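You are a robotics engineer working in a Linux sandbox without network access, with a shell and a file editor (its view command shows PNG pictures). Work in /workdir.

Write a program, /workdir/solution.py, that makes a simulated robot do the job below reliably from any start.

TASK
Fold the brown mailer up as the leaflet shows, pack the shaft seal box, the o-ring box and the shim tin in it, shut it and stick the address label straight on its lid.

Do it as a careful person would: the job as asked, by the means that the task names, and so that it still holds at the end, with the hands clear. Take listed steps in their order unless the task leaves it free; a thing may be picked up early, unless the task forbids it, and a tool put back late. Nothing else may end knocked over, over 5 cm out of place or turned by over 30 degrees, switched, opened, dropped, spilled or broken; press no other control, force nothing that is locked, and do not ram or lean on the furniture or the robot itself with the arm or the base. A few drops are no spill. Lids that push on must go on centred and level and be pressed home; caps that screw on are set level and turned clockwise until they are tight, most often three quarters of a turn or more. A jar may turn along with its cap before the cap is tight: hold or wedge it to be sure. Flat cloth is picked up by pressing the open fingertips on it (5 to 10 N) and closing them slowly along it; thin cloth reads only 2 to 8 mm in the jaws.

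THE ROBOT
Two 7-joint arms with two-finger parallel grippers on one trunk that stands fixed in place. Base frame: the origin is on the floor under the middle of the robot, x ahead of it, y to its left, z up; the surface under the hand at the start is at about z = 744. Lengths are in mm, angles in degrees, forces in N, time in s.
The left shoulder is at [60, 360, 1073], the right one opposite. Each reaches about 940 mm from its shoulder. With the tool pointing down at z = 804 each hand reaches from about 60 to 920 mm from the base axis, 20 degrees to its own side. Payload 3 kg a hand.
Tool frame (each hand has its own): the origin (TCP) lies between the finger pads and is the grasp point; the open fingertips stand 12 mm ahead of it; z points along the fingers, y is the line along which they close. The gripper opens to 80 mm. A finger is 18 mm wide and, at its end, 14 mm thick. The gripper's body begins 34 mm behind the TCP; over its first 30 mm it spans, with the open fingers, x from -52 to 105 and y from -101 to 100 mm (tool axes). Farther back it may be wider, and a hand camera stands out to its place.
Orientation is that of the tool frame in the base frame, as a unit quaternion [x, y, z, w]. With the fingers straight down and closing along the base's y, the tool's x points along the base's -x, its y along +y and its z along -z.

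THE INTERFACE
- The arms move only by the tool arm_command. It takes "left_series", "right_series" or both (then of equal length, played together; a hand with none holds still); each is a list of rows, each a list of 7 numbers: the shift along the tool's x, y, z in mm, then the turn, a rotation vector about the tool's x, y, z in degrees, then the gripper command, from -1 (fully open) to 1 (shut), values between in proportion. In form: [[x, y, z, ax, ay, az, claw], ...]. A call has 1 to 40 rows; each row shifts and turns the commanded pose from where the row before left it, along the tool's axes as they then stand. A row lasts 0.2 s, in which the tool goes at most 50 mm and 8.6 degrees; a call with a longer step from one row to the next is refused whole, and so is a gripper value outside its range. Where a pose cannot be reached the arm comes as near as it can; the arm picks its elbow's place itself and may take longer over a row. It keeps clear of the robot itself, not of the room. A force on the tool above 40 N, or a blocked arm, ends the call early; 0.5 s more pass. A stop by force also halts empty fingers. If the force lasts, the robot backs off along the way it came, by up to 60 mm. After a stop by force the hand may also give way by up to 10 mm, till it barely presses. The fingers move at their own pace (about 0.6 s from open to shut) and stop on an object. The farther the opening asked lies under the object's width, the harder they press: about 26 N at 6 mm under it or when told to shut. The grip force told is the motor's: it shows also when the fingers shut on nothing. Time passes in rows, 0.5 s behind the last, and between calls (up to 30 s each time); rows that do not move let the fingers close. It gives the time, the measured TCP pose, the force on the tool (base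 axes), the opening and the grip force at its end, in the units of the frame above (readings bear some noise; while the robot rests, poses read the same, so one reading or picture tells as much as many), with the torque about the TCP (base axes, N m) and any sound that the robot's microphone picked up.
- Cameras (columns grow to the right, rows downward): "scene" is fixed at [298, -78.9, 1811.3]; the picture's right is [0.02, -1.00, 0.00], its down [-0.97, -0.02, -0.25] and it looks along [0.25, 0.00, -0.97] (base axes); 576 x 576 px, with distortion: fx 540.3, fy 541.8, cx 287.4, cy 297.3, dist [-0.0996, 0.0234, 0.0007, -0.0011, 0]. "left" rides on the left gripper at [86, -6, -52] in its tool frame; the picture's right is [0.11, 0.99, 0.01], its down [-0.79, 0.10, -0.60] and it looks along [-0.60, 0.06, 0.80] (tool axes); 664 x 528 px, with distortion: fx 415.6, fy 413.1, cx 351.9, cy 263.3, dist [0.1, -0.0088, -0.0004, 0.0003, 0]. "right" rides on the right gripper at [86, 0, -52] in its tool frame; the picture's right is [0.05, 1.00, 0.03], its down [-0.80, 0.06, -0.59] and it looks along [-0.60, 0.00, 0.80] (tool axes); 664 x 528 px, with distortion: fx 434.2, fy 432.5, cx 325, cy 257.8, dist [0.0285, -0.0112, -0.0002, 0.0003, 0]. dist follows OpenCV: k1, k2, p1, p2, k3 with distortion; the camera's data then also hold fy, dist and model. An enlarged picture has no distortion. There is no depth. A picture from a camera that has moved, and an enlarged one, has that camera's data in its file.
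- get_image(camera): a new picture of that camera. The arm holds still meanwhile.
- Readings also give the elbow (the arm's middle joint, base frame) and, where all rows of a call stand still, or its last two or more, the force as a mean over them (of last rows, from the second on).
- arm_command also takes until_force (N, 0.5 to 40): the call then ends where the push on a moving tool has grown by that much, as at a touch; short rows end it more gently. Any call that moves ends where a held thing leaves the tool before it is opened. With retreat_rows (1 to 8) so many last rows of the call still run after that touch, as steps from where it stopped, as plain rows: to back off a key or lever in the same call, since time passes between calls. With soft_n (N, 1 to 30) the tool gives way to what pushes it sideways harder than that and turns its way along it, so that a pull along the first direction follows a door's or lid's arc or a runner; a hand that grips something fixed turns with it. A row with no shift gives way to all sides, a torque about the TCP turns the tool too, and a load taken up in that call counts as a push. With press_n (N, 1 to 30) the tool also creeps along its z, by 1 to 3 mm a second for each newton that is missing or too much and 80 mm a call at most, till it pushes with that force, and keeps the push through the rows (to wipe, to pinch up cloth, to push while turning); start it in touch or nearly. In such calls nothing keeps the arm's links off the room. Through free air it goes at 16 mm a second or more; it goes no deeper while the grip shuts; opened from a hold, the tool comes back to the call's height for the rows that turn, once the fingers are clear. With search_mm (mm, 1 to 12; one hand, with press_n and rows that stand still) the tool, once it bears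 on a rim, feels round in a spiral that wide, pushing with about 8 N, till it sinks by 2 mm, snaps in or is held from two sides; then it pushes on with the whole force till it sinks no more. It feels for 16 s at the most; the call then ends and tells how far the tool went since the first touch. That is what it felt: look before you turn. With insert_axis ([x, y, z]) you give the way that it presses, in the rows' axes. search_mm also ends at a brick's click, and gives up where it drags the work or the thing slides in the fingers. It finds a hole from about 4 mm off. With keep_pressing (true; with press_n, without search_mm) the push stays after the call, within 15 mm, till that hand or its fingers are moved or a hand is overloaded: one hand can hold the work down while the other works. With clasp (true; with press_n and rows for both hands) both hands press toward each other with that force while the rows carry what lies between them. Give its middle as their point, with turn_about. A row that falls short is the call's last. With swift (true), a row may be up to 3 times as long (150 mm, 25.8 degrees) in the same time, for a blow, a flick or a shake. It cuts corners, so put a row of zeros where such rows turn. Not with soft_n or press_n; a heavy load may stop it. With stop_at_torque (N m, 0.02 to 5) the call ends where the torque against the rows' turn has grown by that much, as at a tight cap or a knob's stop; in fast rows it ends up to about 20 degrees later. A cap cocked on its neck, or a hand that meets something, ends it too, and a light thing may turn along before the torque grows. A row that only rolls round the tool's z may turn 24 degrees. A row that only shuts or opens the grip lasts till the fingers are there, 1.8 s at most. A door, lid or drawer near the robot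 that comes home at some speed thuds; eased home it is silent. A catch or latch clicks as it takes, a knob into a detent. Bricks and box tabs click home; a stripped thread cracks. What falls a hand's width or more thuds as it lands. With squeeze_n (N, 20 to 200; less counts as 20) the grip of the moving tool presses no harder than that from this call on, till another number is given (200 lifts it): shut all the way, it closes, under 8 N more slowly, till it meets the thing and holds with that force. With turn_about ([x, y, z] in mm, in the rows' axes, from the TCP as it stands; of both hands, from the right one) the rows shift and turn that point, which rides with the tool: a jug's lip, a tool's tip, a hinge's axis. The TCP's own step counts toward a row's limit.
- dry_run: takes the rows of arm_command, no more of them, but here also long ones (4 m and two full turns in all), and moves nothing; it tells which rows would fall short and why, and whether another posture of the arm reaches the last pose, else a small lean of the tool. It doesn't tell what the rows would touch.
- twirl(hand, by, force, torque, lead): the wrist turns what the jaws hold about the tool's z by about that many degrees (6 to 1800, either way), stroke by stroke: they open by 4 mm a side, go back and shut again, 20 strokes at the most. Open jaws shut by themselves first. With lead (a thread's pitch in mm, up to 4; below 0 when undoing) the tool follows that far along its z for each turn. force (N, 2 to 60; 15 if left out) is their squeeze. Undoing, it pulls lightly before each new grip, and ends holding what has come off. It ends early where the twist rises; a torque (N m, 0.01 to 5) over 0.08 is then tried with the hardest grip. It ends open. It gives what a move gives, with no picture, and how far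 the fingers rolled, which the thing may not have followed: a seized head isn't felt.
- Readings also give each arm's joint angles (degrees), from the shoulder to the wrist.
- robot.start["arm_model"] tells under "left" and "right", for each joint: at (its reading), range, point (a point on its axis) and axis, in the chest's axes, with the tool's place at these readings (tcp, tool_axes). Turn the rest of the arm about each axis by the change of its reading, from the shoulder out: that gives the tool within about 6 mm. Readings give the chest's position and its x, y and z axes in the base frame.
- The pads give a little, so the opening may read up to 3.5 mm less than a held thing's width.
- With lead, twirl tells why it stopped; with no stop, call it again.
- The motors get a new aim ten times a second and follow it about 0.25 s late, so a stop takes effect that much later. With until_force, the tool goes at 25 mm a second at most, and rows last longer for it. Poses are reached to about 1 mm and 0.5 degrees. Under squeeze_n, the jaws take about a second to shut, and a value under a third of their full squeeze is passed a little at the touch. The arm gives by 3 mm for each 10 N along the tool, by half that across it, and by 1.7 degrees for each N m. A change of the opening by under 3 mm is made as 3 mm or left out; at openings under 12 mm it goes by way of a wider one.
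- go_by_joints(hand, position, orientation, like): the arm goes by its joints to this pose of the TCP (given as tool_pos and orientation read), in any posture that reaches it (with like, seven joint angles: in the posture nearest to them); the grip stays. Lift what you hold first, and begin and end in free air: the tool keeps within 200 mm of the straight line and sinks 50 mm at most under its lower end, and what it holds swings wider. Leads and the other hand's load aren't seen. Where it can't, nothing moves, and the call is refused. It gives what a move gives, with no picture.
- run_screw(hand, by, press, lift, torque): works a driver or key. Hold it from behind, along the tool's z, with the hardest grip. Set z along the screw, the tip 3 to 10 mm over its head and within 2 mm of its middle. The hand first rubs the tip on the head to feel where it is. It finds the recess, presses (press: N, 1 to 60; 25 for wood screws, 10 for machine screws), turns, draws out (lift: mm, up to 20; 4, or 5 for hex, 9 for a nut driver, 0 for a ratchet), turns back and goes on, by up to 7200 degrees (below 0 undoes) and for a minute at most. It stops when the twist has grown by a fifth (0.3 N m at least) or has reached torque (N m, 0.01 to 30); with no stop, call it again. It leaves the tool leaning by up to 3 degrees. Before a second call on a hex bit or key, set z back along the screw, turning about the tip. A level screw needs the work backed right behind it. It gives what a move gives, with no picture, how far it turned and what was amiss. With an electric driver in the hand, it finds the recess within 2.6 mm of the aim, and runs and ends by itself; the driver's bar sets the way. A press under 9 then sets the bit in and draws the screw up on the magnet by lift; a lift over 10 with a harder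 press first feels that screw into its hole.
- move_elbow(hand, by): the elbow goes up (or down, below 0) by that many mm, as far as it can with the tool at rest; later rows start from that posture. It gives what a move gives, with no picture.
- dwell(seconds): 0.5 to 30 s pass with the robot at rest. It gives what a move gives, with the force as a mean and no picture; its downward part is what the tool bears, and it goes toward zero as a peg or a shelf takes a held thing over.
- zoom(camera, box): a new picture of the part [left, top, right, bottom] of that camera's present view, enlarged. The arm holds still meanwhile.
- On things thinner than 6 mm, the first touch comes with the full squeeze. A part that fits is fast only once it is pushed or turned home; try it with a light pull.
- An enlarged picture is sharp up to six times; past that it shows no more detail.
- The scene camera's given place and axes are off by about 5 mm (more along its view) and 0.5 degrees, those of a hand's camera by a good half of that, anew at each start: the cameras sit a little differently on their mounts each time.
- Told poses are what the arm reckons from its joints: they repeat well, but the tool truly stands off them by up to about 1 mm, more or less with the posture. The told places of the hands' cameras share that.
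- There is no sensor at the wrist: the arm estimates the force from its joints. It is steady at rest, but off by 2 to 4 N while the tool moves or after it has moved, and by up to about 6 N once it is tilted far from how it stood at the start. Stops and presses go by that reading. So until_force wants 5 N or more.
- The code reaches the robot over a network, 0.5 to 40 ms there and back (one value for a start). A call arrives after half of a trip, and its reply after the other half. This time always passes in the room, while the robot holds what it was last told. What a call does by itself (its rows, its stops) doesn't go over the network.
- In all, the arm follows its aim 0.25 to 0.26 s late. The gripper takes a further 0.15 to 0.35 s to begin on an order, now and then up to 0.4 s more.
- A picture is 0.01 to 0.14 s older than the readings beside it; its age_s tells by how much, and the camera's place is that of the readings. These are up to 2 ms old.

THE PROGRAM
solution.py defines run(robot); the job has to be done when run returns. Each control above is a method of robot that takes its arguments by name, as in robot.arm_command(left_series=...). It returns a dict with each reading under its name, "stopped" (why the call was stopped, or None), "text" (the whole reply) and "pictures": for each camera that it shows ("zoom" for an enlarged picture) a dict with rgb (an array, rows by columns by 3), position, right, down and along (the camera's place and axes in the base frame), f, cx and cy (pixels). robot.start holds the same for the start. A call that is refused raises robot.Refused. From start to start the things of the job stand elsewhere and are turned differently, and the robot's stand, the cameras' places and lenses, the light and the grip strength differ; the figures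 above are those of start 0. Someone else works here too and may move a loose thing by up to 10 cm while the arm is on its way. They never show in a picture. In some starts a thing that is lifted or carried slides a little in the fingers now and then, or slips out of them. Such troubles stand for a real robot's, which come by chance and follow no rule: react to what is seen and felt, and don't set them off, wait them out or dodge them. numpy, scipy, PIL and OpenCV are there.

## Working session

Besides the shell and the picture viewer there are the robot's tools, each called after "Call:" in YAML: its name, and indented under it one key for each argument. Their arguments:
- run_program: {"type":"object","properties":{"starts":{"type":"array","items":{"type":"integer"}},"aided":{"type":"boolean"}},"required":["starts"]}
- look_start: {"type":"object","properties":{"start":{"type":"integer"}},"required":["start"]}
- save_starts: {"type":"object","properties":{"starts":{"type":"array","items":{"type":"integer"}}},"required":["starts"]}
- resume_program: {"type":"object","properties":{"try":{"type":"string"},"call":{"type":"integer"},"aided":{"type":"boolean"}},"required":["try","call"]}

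Start 0 reads:
time: 0.0
left_tool_pos: [576.6, 221.5, 1056.9]
left_orientation: [0.0, 1.0, 0.0, 0.0]
left_ft_force: [0.0, 0.0, 0.0]
left_wrist_torque: [0.0, 0.0, 0.0]
left_grip_width: 80.1
left_gripper_force: 0.0
left_joint angles: [9.8, -1.3, 5.1, 122.3, 0.2, 59.0, 14.9]
left_elbow: [133.1, 340.1, 1390.9]
right_tool_pos: [509.4, -257.0, 982.8]
right_orientation: [0.0, 1.0, 0.0, 0.0]
right_ft_force: [0.0, 0.0, 0.0]
right_wrist_torque: [0.0, 0.0, 0.0]
right_grip_width: 80.1
right_gripper_force: 0.1
right_joint angles: [7.4, -7.7, 5.5, 141.7, 1.0, 46.0, 12.1]
right_elbow: [98.1, -347.2, 1397.1]
chest position: [-0.0, -0.1, 1073.1]
chest axes: [[1.0, 0.0, 0.0], [0.0, 1.0, 0.0], [0.0, 0.0, 1.0]]
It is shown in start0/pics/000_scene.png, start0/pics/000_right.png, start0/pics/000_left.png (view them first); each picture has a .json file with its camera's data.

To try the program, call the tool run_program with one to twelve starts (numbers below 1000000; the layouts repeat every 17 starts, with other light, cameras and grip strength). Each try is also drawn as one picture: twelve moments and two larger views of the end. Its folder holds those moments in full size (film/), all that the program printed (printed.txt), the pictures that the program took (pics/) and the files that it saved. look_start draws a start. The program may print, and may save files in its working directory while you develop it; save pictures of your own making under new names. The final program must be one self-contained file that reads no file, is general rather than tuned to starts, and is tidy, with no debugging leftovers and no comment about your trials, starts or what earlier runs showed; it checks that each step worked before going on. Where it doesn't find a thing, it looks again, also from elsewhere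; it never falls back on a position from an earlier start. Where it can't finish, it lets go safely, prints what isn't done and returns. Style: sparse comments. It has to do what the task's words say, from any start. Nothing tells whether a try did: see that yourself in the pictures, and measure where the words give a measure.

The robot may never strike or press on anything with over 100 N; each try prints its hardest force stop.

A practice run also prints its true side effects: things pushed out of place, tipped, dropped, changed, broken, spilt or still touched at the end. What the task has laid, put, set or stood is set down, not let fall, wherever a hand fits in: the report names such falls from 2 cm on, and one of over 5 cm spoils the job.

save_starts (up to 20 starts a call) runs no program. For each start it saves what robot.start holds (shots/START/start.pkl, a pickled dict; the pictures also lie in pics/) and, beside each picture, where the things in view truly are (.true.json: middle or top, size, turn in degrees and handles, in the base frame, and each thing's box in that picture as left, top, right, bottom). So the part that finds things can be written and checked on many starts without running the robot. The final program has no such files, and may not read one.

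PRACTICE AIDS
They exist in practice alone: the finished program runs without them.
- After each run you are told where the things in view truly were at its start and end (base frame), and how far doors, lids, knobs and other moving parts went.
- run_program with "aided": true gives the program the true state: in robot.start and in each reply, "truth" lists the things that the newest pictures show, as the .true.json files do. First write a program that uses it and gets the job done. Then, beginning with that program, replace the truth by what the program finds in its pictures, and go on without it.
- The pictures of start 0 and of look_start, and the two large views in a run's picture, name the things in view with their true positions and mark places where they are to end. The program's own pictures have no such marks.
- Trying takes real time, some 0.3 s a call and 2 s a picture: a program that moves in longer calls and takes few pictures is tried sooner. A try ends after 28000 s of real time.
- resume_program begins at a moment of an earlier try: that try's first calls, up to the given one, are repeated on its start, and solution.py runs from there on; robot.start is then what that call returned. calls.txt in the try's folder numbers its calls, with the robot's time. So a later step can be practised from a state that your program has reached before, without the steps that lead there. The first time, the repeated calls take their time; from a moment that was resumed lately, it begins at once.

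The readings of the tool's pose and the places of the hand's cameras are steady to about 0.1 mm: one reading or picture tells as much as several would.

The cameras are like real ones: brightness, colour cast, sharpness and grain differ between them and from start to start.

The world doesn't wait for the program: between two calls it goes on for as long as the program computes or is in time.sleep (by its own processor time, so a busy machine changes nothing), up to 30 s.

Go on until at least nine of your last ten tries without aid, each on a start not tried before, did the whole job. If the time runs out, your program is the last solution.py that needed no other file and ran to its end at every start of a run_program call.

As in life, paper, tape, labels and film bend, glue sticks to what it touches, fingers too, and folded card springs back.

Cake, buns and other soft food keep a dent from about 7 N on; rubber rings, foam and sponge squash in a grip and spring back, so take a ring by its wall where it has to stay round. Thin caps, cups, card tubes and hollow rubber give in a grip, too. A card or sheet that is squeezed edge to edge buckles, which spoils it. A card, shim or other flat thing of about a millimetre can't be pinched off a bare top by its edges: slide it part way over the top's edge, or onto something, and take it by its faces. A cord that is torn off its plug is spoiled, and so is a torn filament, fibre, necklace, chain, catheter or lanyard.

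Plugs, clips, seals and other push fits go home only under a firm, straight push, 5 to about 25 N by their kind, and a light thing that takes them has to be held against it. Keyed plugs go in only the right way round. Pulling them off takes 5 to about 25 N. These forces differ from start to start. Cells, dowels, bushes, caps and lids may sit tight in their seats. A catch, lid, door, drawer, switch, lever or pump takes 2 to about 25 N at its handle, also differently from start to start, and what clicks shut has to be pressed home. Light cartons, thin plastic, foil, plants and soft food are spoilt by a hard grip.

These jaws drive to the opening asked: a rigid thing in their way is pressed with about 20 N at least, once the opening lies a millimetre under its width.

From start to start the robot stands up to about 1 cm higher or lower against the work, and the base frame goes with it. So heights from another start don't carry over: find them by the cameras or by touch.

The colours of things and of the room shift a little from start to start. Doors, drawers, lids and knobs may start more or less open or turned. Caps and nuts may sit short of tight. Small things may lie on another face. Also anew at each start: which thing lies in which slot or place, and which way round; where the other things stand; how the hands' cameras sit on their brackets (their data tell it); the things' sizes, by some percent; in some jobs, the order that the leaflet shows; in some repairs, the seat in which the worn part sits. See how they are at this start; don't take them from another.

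```bash
cd /workdir; ls -laR . | head -50; cat start0/pics/*.json; nproc; free -g; python3 -c "import cv2, scipy, numpy; print(cv2.__version__, scipy.__version__, numpy.__version__)"
```

```text
.:
total 16
drwxr-xr-x  4 agent agent 4096 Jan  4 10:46 .
drwxr-xr-x 22 root  root  4096 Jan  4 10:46 ..
drwxr-xr-x  2 agent agent 4096 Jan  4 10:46 pics
drwxr-xr-x  3 agent agent 4096 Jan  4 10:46 start0

./pics:
total 8
drwxr-xr-x 2 agent agent 4096 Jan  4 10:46 .
drwxr-xr-x 4 agent agent 4096 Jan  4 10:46 ..

./start0:
total 12
drwxr-xr-x 3 agent agent 4096 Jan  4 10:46 .
drwxr-xr-x 4 agent agent 4096 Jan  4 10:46 ..
drwxr-xr-x 2 agent agent 4096 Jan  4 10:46 pics

./start0/pics:
total 1260
drwxr-xr-x 2 agent agent   4096 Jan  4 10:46 .
drwxr-xr-x 3 agent agent   4096 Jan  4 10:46 ..
-rw-r--r-- 1 agent agent    272 Jan  1  1970 000_left.json
-rw-r--r-- 1 agent agent 389100 Jan  1  1970 000_left.png
-rw-r--r-- 1 agent agent    277 Jan  1  1970 000_right.json
-rw-r--r-- 1 agent agent 406399 Jan  1  1970 000_right.png
-rw-r--r-- 1 agent agent    274 Jan  1  1970 000_scene.json
-rw-r--r-- 1 agent agent 467559 Jan  1  1970 000_scene.png
{"position": [490.4, 216.2, 1109.9], "right": [-0.114, 0.9934, -0.0132], "down": [0.7913, 0.0988, 0.6034], "along": [0.6008, 0.0584, -0.7973], "f": 415.6, "cx": 351.9, "cy": 263.3, "fy": 413.1, "dist": [0.1, -0.0088, -0.0004, 0.0003, 0], "model": "radial", "age_s": 0.108}{"position": [423.8, -256.5, 1035.0], "right": [-0.0481, 0.9982, -0.0346], "down": [0.8014, 0.0593, 0.5952], "along": [0.5962, 0.0009, -0.8028], "f": 434.2, "cx": 325.0, "cy": 257.8, "fy": 432.5, "dist": [0.0285, -0.0112, -0.0002, 0.0003, 0], "model": "radial", "age_s": 0.115}{"position": [298.0, -78.9, 1811.3], "right": [0.019, -0.9998, 0.0], "down": [-0.9687, -0.0184, -0.2474], "along":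 [0.2473, 0.0047, -0.9689], "f": 540.3, "cx": 287.4, "cy": 297.3, "fy": 541.8, "dist": [-0.0996, 0.0234, 0.0007, -0.0011, 0], "model": "radial", "age_s": 0.114}2
               total        used        free      shared  buff/cache   available
Mem:               3           0           3           0           0           3
Swap:              0           0           0
4.12.0 1.16.1 2.3.5
```

View /workdir/start0/pics/000_scene.png

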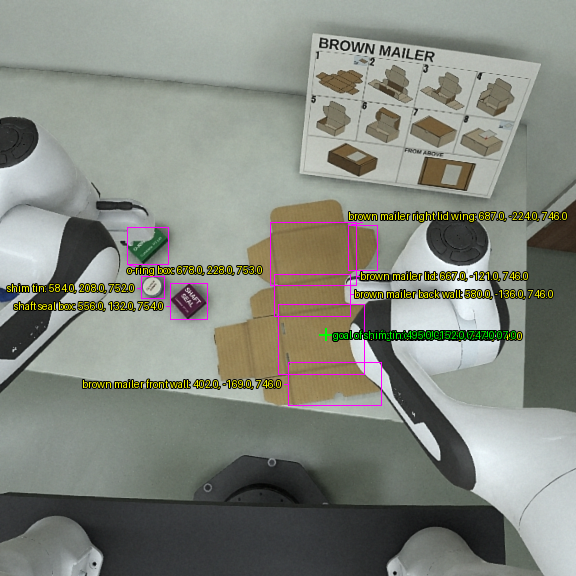

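View /workdir/start0/pics/000_right.png

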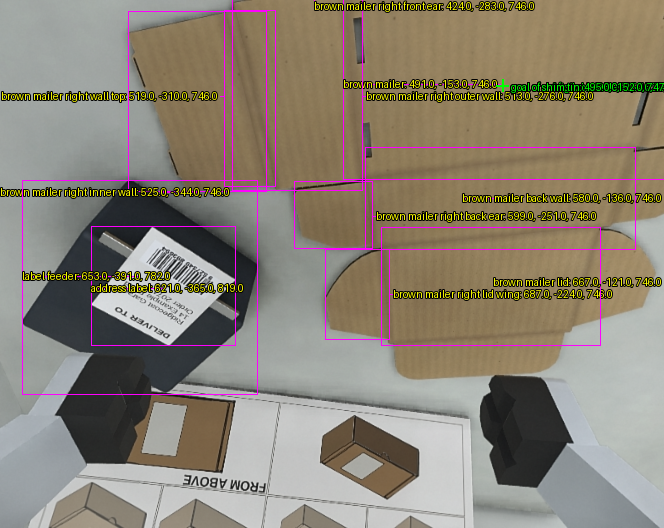

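View /workdir/start0/pics/000_left.png

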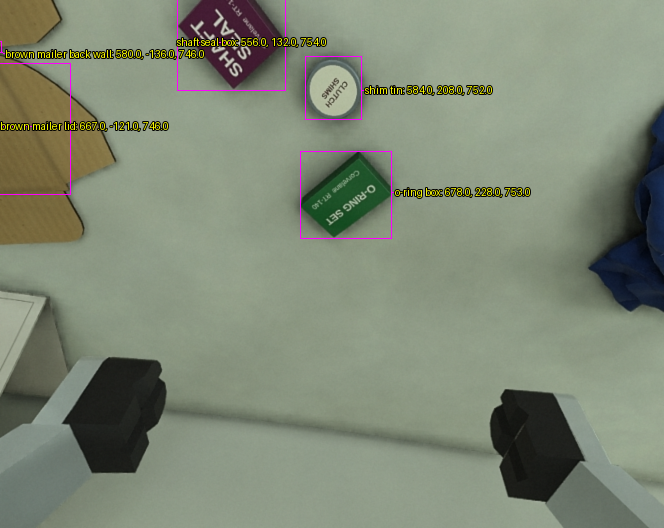

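Call:
save_starts:
  starts: [0,1,2,3,4,5,6,7,8,9,10,11,12,13,14,15,16]

```text
shots/0: start.pkl, pics/000_scene.true.json, pics/000_right.true.json, pics/000_left.true.json
shots/1: start.pkl, pics/000_scene.true.json, pics/000_right.true.json, pics/000_left.true.json
shots/2: start.pkl, pics/000_scene.true.json, pics/000_right.true.json, pics/000_left.true.json
shots/3: start.pkl, pics/000_scene.true.json, pics/000_right.true.json, pics/000_left.true.json
shots/4: start.pkl, pics/000_scene.true.json, pics/000_right.true.json, pics/000_left.true.json
shots/5: start.pkl, pics/000_scene.true.json, pics/000_right.true.json, pics/000_left.true.json
shots/6: start.pkl, pics/000_scene.true.json, pics/000_right.true.json, pics/000_left.true.json
shots/7: start.pkl, pics/000_scene.true.json, pics/000_right.true.json, pics/000_left.true.json
shots/8: start.pkl, pics/000_scene.true.json, pics/000_right.true.json, pics/000_left.true.json
shots/9: start.pkl, pics/000_scene.true.json, pics/000_right.true.json, pics/000_left.true.json
shots/10: start.pkl, pics/000_scene.true.json, pics/000_right.true.json, pics/000_left.true.json
shots/11: start.pkl, pics/000_scene.true.json, pics/000_right.true.json, pics/000_left.true.json
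shots/12: start.pkl, pics/000_scene.true.json, pics/000_right.true.json, pics/000_left.true.json
shots/13: start.pkl, pics/000_scene.true.json, pics/000_right.true.json, pics/000_left.true.json
shots/14: start.pkl, pics/000_scene.true.json, pics/000_right.true.json, pics/000_left.true.json
shots/15: start.pkl, pics/000_scene.true.json, pics/000_right.true.json, pics/000_left.true.json
shots/16: start.pkl, pics/000_scene.true.json, pics/000_right.true.json, pics/000_left.true.json
```

```bash
cd /workdir; ls -la shots/0 shots/0/pics; for f in shots/0/pics/*.true.json; do echo $f; python3 -c "
import json,sys
d=json.load(open('$f'))
if isinstance(d,dict):
    for k,v in d.items():
        if isinstance(v,list):
            print(k)
            for x in v: print('  ',x)
        else: print(k,v)
else:
    for x in d: print(x)
"; done
python3 -c "
import pickle
d=pickle.load(open('shots/0/start.pkl','rb'))
for k,v in d.items():
    if k=='pictures':
        for c,p in v.items(): print(c,{a:(b if a!='rgb' else b.shape) for a,b in p.items()})
    else: print(k,v)
"
```

```text
shots/0:
total 3044
drwxr-xr-x  3 agent agent    4096 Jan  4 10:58 .
drwxr-xr-x 19 agent agent    4096 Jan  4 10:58 ..
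drwxr-xr-x  2 agent agent    4096 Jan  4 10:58 pics
-rw-r--r--  1 agent agent 3103871 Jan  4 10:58 start.pkl

shots/0/pics:
total 1288
drwxr-xr-x 2 agent agent   4096 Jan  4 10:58 .
drwxr-xr-x 3 agent agent   4096 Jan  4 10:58 ..
-rw-r--r-- 1 agent agent    272 Jan  1  1970 000_left.json
-rw-r--r-- 1 agent agent 403721 Jan  1  1970 000_left.png
-rw-r--r-- 1 agent agent   2991 Jan  1  1970 000_left.true.json
-rw-r--r-- 1 agent agent    277 Jan  1  1970 000_right.json
-rw-r--r-- 1 agent agent 399707 Jan  1  1970 000_right.png
-rw-r--r-- 1 agent agent   3170 Jan  1  1970 000_right.true.json
-rw-r--r-- 1 agent agent    274 Jan  1  1970 000_scene.json
-rw-r--r-- 1 agent agent 475206 Jan  1  1970 000_scene.png
-rw-r--r-- 1 agent agent   3088 Jan  1  1970 000_scene.true.json
shots/0/pics/000_left.true.json
time_s 0.0
things
   {'name': 'brown mailer', 'centre': [491.0, -153.0, 746.0], 'size': [186.0, 118.0, 3.0], 'yaw': -80.0, 'tilt': 0, 'foot_top_z': [744.0, 747.0]}
   {'name': 'shaft seal box', 'centre': [556.0, 132.0, 754.0], 'size': [51.0, 51.0, 19.0], 'yaw': -136.0, 'tilt': 0, 'foot_top_z': [744.0, 763.0], 'box': [177, -11, 285, 90]}
   {'name': 'brown mailer inside', 'top': [495.0, -152.0, 747.0], 'size': [142.0, 91.0], 'yaw': -80.0}
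   {'name': 'o-ring box', 'centre': [678.0, 228.0, 753.0], 'size': [73.0, 47.0, 18.0], 'yaw': -42.0, 'tilt': 0, 'foot_top_z': [744.0, 762.0], 'box': [300, 151, 391, 238]}
   {'name': 'shim tin', 'centre': [584.0, 208.0, 752.0], 'size': [44.0, 44.0, 16.0], 'yaw': -35.0, 'tilt': 0, 'foot_top_z': [744.0, 761.0], 'box': [305, 56, 361, 119]}
   {'name': 'address label', 'centre': [621.0, -365.0, 819.0], 'size': [60.0, 85.0, 0.0], 'yaw': -129.0, 'tilt': 0, 'foot_top_z': [819.0, 820.0]}
   {'name': 'brown mailer right outer wall', 'centre': [513.0, -276.0, 746.0], 'moves': 'turns', 'axis': [-0.98, -0.18, 0.0], 'pivot': [507.0, -244.0, 746.0], 'now': -0.0, 'shut_open': [90.0, 0.0]}
   {'name': 'brown mailer right wall top', 'centre': [519.0, -310.0, 746.0], 'moves': 'turns', 'axis': [-0.98, -0.18, 0.0], 'pivot': [519.0, -306.0, 746.0], 'now': 0.0, 'shut_open': [90.0, 0.0]}
   {'name': 'brown mailer right inner wall', 'centre': [525.0, -344.0, 746.0], 'handles': [[529.0, -367.0, 746.0]], 'moves': 'turns', 'axis': [-0.98, -0.18, 0.0], 'pivot': [520.0, -313.0, 746.0], 'now': 0.0, 'shut_open': [90.0, 0.0]}
   {'name': 'brown mailer right front ear', 'centre': [424.0, -283.0, 746.0], 'handles': [[431.0, -303.0, 746.0]], 'moves': 'turns', 'axis': [-0.98, -0.18, 0.0], 'pivot': [417.0, -257.0, 746.0], 'now': -0.0, 'shut_open': [90.0, 0.0]}
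   {'name': 'brown mailer right back ear', 'centre': [599.0, -251.0, 746.0], 'handles': [[599.0, -272.0, 746.0]], 'moves': 'turns', 'axis': [-0.98, -0.18, 0.0], 'pivot': [596.0, -225.0, 746.0], 'now': 0.0, 'shut_open': [90.0, 0.0]}
   {'name': 'brown mailer front wall', 'centre': [402.0, -169.0, 746.0], 'moves': 'turns', 'axis': [-0.18, 0.98, 0.0], 'pivot': [433.0, -163.0, 746.0], 'now': 0.0, 'shut_open': [90.0, 0.0]}
   {'name': 'brown mailer back wall', 'centre': [580.0, -136.0, 746.0], 'moves': 'turns', 'axis': [0.18, -0.98, 0.0], 'pivot': [549.0, -142.0, 746.0], 'now': -0.0, 'shut_open': [90.0, 0.0], 'box': [-8, 41, 1, 52]}
   {'name': 'label feeder', 'centre': [653.0, -391.0, 782.0], 'size': [120.0, 118.0, 75.0], 'yaw': -129.0, 'tilt': 0, 'foot_top_z': [744.0, 819.0]}
   {'name': 'brown mailer right lid wing', 'centre': [687.0, -224.0, 746.0], 'handles': [[703.0, -244.0, 746.0]], 'moves': 'turns', 'axis': [-0.98, -0.18, 0.0], 'pivot': [680.0, -201.0, 746.0], 'now': 0.0, 'shut_open': [90.0, 0.0]}
   {'name': 'brown mailer lid', 'centre': [667.0, -121.0, 746.0], 'moves': 'turns', 'axis': [0.18, -0.98, 0.0], 'pivot': [611.0, -131.0, 746.0], 'now': -0.0, 'shut_open': [90.0, 0.0], 'box': [-6, 63, 70, 194]}
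shots/0/pics/000_right.true.json
time_s 0.0
things
   {'name': 'brown mailer', 'centre': [491.0, -153.0, 746.0], 'size': [186.0, 118.0, 3.0], 'yaw': -80.0, 'tilt': 0, 'foot_top_z': [744.0, 747.0], 'box': [343, -16, 674, 179]}
   {'name': 'shaft seal box', 'centre': [556.0, 132.0, 754.0], 'size': [51.0, 51.0, 19.0], 'yaw': -136.0, 'tilt': 0, 'foot_top_z': [744.0, 763.0]}
   {'name': 'brown mailer inside', 'top': [495.0, -152.0, 747.0], 'size': [142.0, 91.0], 'yaw': -80.0}
   {'name': 'o-ring box', 'centre': [678.0, 228.0, 753.0], 'size': [73.0, 47.0, 18.0], 'yaw': -42.0, 'tilt': 0, 'foot_top_z': [744.0, 762.0]}
   {'name': 'shim tin', 'centre': [584.0, 208.0, 752.0], 'size': [44.0, 44.0, 16.0], 'yaw': -35.0, 'tilt': 0, 'foot_top_z': [744.0, 761.0]}
   {'name': 'address label', 'centre': [621.0, -365.0, 819.0], 'size': [60.0, 85.0, 0.0], 'yaw': -129.0, 'tilt': 0, 'foot_top_z': [819.0, 820.0], 'box': [91, 226, 235, 345]}
   {'name': 'brown mailer right outer wall', 'centre': [513.0, -276.0, 746.0], 'moves': 'turns', 'axis': [-0.98, -0.18, 0.0], 'pivot': [507.0, -244.0, 746.0], 'now': -0.0, 'shut_open': [90.0, 0.0], 'box': [232, -14, 362, 190]}
   {'name': 'brown mailer right wall top', 'centre': [519.0, -310.0, 746.0], 'moves': 'turns', 'axis': [-0.98, -0.18, 0.0], 'pivot': [519.0, -306.0, 746.0], 'now': 0.0, 'shut_open': [90.0, 0.0], 'box': [224, 10, 275, 186]}
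   {'name': 'brown mailer right inner wall', 'centre': [525.0, -344.0, 746.0], 'handles': [[529.0, -367.0, 746.0]], 'moves': 'turns', 'axis': [-0.98, -0.18, 0.0], 'pivot': [520.0, -313.0, 746.0], 'now': 0.0, 'shut_open': [90.0, 0.0], 'box': [128, 11, 266, 191]}
   {'name': 'brown mailer right front ear', 'centre': [424.0, -283.0, 746.0], 'handles': [[431.0, -303.0, 746.0]], 'moves': 'turns', 'axis': [-0.98, -0.18, 0.0], 'pivot': [417.0, -257.0, 746.0], 'now': -0.0, 'shut_open': [90.0, 0.0], 'box': [250, -14, 310, -5]}
   {'name': 'brown mailer right back ear', 'centre': [599.0, -251.0, 746.0], 'handles': [[599.0, -272.0, 746.0]], 'moves': 'turns', 'axis': [-0.98, -0.18, 0.0], 'pivot': [596.0, -225.0, 746.0], 'now': 0.0, 'shut_open': [90.0, 0.0], 'box': [294, 181, 372, 248]}
   {'name': 'brown mailer front wall', 'centre': [402.0, -169.0, 746.0], 'moves': 'turns', 'axis': [-0.18, 0.98, 0.0], 'pivot': [433.0, -163.0, 746.0], 'now': 0.0, 'shut_open': [90.0, 0.0]}
   {'name': 'brown mailer back wall', 'centre': [580.0, -136.0, 746.0], 'moves': 'turns', 'axis': [0.18, -0.98, 0.0], 'pivot': [549.0, -142.0, 746.0], 'now': -0.0, 'shut_open': [90.0, 0.0], 'box': [365, 147, 635, 249]}
   {'name': 'label feeder', 'centre': [653.0, -391.0, 782.0], 'size': [120.0, 118.0, 75.0], 'yaw': -129.0, 'tilt': 0, 'foot_top_z': [744.0, 819.0], 'box': [22, 180, 257, 394]}
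   {'name': 'brown mailer right lid wing', 'centre': [687.0, -224.0, 746.0], 'handles': [[703.0, -244.0, 746.0]], 'moves': 'turns', 'axis': [-0.98, -0.18, 0.0], 'pivot': [680.0, -201.0, 746.0], 'now': 0.0, 'shut_open': [90.0, 0.0], 'box': [325, 249, 389, 339]}
   {'name': 'brown mailer lid', 'centre': [667.0, -121.0, 746.0], 'moves': 'turns', 'axis': [0.18, -0.98, 0.0], 'pivot': [611.0, -131.0, 746.0], 'now': -0.0, 'shut_open': [90.0, 0.0], 'box': [381, 227, 600, 345]}
shots/0/pics/000_scene.true.json
time_s 0.0
things
   {'name': 'brown mailer', 'centre': [491.0, -153.0, 746.0], 'size': [186.0, 118.0, 3.0], 'yaw': -80.0, 'tilt': 0, 'foot_top_z': [744.0, 747.0], 'box': [278, 304, 364, 374]}
   {'name': 'shaft seal box', 'centre': [556.0, 132.0, 754.0], 'size': [51.0, 51.0, 19.0], 'yaw': -136.0, 'tilt': 0, 'foot_top_z': [744.0, 763.0], 'box': [170, 283, 207, 319]}
   {'name': 'brown mailer inside', 'top': [495.0, -152.0, 747.0], 'size': [142.0, 91.0], 'yaw': -80.0}
   {'name': 'o-ring box', 'centre': [678.0, 228.0, 753.0], 'size': [73.0, 47.0, 18.0], 'yaw': -42.0, 'tilt': 0, 'foot_top_z': [744.0, 762.0], 'box': [127, 227, 168, 264]}
   {'name': 'shim tin', 'centre': [584.0, 208.0, 752.0], 'size': [44.0, 44.0, 16.0], 'yaw': -35.0, 'tilt': 0, 'foot_top_z': [744.0, 761.0], 'box': [141, 276, 164, 298]}
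   {'name': 'address label', 'centre': [621.0, -365.0, 819.0], 'size': [60.0, 85.0, 0.0], 'yaw': -129.0, 'tilt': 0, 'foot_top_z': [819.0, 820.0]}
   {'name': 'brown mailer right outer wall', 'centre': [513.0, -276.0, 746.0], 'moves': 'turns', 'axis': [-0.98, -0.18, 0.0], 'pivot': [507.0, -244.0, 746.0], 'now': -0.0, 'shut_open': [90.0, 0.0]}
   {'name': 'brown mailer right wall top', 'centre': [519.0, -310.0, 746.0], 'moves': 'turns', 'axis': [-0.98, -0.18, 0.0], 'pivot': [519.0, -306.0, 746.0], 'now': 0.0, 'shut_open': [90.0, 0.0]}
   {'name': 'brown mailer right inner wall', 'centre': [525.0, -344.0, 746.0], 'handles': [[529.0, -367.0, 746.0]], 'moves': 'turns', 'axis': [-0.98, -0.18, 0.0], 'pivot': [520.0, -313.0, 746.0], 'now': 0.0, 'shut_open': [90.0, 0.0]}
   {'name': 'brown mailer right front ear', 'centre': [424.0, -283.0, 746.0], 'handles': [[431.0, -303.0, 746.0]], 'moves': 'turns', 'axis': [-0.98, -0.18, 0.0], 'pivot': [417.0, -257.0, 746.0], 'now': -0.0, 'shut_open': [90.0, 0.0]}
   {'name': 'brown mailer right back ear', 'centre': [599.0, -251.0, 746.0], 'handles': [[599.0, -272.0, 746.0]], 'moves': 'turns', 'axis': [-0.98, -0.18, 0.0], 'pivot': [596.0, -225.0, 746.0], 'now': 0.0, 'shut_open': [90.0, 0.0]}
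   {'name': 'brown mailer front wall', 'centre': [402.0, -169.0, 746.0], 'moves': 'turns', 'axis': [-0.18, 0.98, 0.0], 'pivot': [433.0, -163.0, 746.0], 'now': 0.0, 'shut_open': [90.0, 0.0], 'box': [288, 362, 381, 405]}
   {'name': 'brown mailer back wall', 'centre': [580.0, -136.0, 746.0], 'moves': 'turns', 'axis': [0.18, -0.98, 0.0], 'pivot': [549.0, -142.0, 746.0], 'now': -0.0, 'shut_open': [90.0, 0.0], 'box': [274, 274, 350, 316]}
   {'name': 'label feeder', 'centre': [653.0, -391.0, 782.0], 'size': [120.0, 118.0, 75.0], 'yaw': -129.0, 'tilt': 0, 'foot_top_z': [744.0, 819.0]}
   {'name': 'brown mailer right lid wing', 'centre': [687.0, -224.0, 746.0], 'handles': [[703.0, -244.0, 746.0]], 'moves': 'turns', 'axis': [-0.98, -0.18, 0.0], 'pivot': [680.0, -201.0, 746.0], 'now': 0.0, 'shut_open': [90.0, 0.0], 'box': [348, 225, 377, 270]}
   {'name': 'brown mailer lid', 'centre': [667.0, -121.0, 746.0], 'moves': 'turns', 'axis': [0.18, -0.98, 0.0], 'pivot': [611.0, -131.0, 746.0], 'now': -0.0, 'shut_open': [90.0, 0.0], 'box': [270, 222, 356, 285]}
stopped None
text time: 0.0
left_tool_pos: [576.6, 221.5, 1056.9]
left_orientation: [0.0, 1.0, 0.0, 0.0]
left_ft_force: [0.0, 0.0, 0.0]
left_wrist_torque: [0.0, 0.0, 0.0]
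left_grip_width: 80.1
left_gripper_force: 0.0
left_joint angles: [9.8, -1.3, 5.1, 122.3, 0.2, 59.0, 14.9]
left_elbow: [133.1, 340.1, 1390.9]
right_tool_pos: [509.4, -257.0, 982.8]
right_orientation: [0.0, 1.0, 0.0, 0.0]
right_ft_force: [0.0, 0.0, 0.0]
right_wrist_torque: [0.0, 0.0, 0.0]
right_grip_width: 80.1
right_gripper_force: 0.1
right_joint angles: [7.4, -7.7, 5.5, 141.7, 1.0, 46.0, 12.1]
right_elbow: [98.1, -347.2, 1397.1]
chest position: [-0.0, -0.1, 1073.1]
chest axes: [[1.0, 0.0, 0.0], [0.0, 1.0, 0.0], [0.0, 0.0, 1.0]]
time 0.0
left_tool_pos [576.6, 221.5, 1056.9]
left_orientation [0.0, 1.0, 0.0, 0.0]
left_ft_force [0.0, 0.0, 0.0]
left_wrist_torque [0.0, 0.0, 0.0]
left_grip_width 80.1
left_gripper_force 0.0
left_joint angles [9.8, -1.3, 5.1, 122.3, 0.2, 59.0, 14.9]
left_elbow [133.1, 340.1, 1390.9]
right_tool_pos [509.4, -257.0, 982.8]
right_orientation [0.0, 1.0, 0.0, 0.0]
right_ft_force [0.0, 0.0, 0.0]
right_wrist_torque [0.0, 0.0, 0.0]
right_grip_width 80.1
right_gripper_force 0.1
right_joint angles [7.4, -7.7, 5.5, 141.7, 1.0, 46.0, 12.1]
right_elbow [98.1, -347.2, 1397.1]
chest position [-0.0, -0.1, 1073.1]
chest axes [[1.0, 0.0, 0.0], [0.0, 1.0, 0.0], [0.0, 0.0, 1.0]]
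scene {'position': array([ 298. ,  -78.9, 1811.3]), 'right': array([ 0.019 , -0.9998,  0.    ]), 'down': array([-0.9687, -0.0184, -0.2474]), 'along': array([ 0.2473,  0.0047, -0.9689]), 'f': 540.3, 'cx': 287.4, 'cy': 297.3, 'fy': 541.8, 'dist': array([-0.0996,  0.0234,  0.0007, -0.0011,  0.    ]), 'model': 'radial', 'age_s': 0.114, 'rgb': (576, 576, 3)}
right {'position': array([ 423.8, -256.5, 1035. ]), 'right': array([-0.0481,  0.9982, -0.0346]), 'down': array([0.8014, 0.0593, 0.5952]), 'along': array([ 0.5962,  0.0009, -0.8028]), 'f': 434.2, 'cx': 325.0, 'cy': 257.8, 'fy': 432.5, 'dist': array([ 0.0285, -0.0112, -0.0002,  0.0003,  0.    ]), 'model': 'radial', 'age_s': 0.115, 'rgb': (528, 664, 3)}
left {'position': array([ 490.4,  216.2, 1109.9]), 'right': array([-0.114 ,  0.9934, -0.0132]), 'down': array([0.7913, 0.0988, 0.6034]), 'along': array([ 0.6008,  0.0584, -0.7973]), 'f': 415.6, 'cx': 351.9, 'cy': 263.3, 'fy': 413.1, 'dist': array([ 0.1   , -0.0088, -0.0004,  0.0003,  0.    ]), 'model': 'radial', 'age_s': 0.108, 'rgb': (528, 664, 3)}
arm_model {'left': {'at': [9.84, -1.32, 5.11, 122.3, 0.16, 59.03, 14.88], 'range': [[-164.0, 164.0], [-99.0, 99.0], [-164.0, 164.0], [6.0, 174.0], [-164.0, 164.0], [-33.0, 179.0], [-209.0, 119.0]], 'point': [[60.0, 360.0, 0.0], [60.0, 360.0, 0.0], [52.8, 361.2, 315.9], [132.5, 340.0, 317.8], [491.6, 244.3, 190.8], [491.6, 244.3, 190.8], [576.7, 221.7, 83.8]], 'axis': [[0.0, 0.0, -1.0], [0.171, 0.9853, 0.0], [0.0227, -0.0039, -0.9997], [0.2581, 0.9661, 0.0021], [-0.8285, 0.2202, 0.5149], [0.2567, 0.9665, -0.0003], [0.0004, 0.0002, 1.0]], 'slides': [False, False, False, False, False, False, False], 'tcp': [576.6, 221.6, -16.2], 'tool_axes': [[-1.0, 0.0, 0.0004], [0.0, 1.0, -0.0002], [-0.0004, -0.0002, -1.0]]}, 'right': {'at': [7.4,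 -7.7, 5.48, 141.69, 1.05, 45.96, 12.09], 'range': [[-164.0, 164.0], [-99.0, 99.0], [-164.0, 164.0], [6.0, 174.0], [-164.0, 164.0], [-33.0, 179.0], [-209.0, 119.0]], 'point': [[60.0, -360.0, 0.0], [60.0, -360.0, 0.0], [18.0, -365.5, 313.1], [97.7, -347.2, 324.2], [423.4, -275.7, 116.6], [423.4, -275.7, 116.6], [509.5, -257.2, 9.7]], 'axis': [[0.0, 0.0, 1.0], [-0.1288, 0.9917, 0.0], [-0.1329, -0.0173, 0.991], [-0.2222, 0.9749, -0.0128], [0.7031, 0.1511, -0.6949], [-0.2098, 0.9777, 0.0003], [0.0003, 0.0004, -1.0]], 'slides': [False, False, False, False, False, False, False], 'tcp': [509.5, -257.1, -90.3], 'tool_axes': [[-1.0, -0.0004, -0.0003], [-0.0004, 1.0, 0.0004], [0.0003, 0.0004, -1.0]]}}
```

```bash
cd /workdir; mkdir -p tmp; python3 -c "
import cv2, numpy as np
ims=[cv2.imread(f'shots/{i}/pics/000_scene.png') for i in range(17)]
for i,im in enumerate(ims): cv2.putText(im,str(i),(10,30),0,1,(0,0,255),2)
ims.append(np.zeros_like(ims[0]))
cv2.imwrite('tmp/a.png',np.vstack([np.hstack(ims[r*3:r*3+3]) for r in range(3)]))
cv2.imwrite('tmp/b.png',np.vstack([np.hstack(ims[9+r*3:9+r*3+3]) for r in range(3)]))
"
```

```text
(no output)
```

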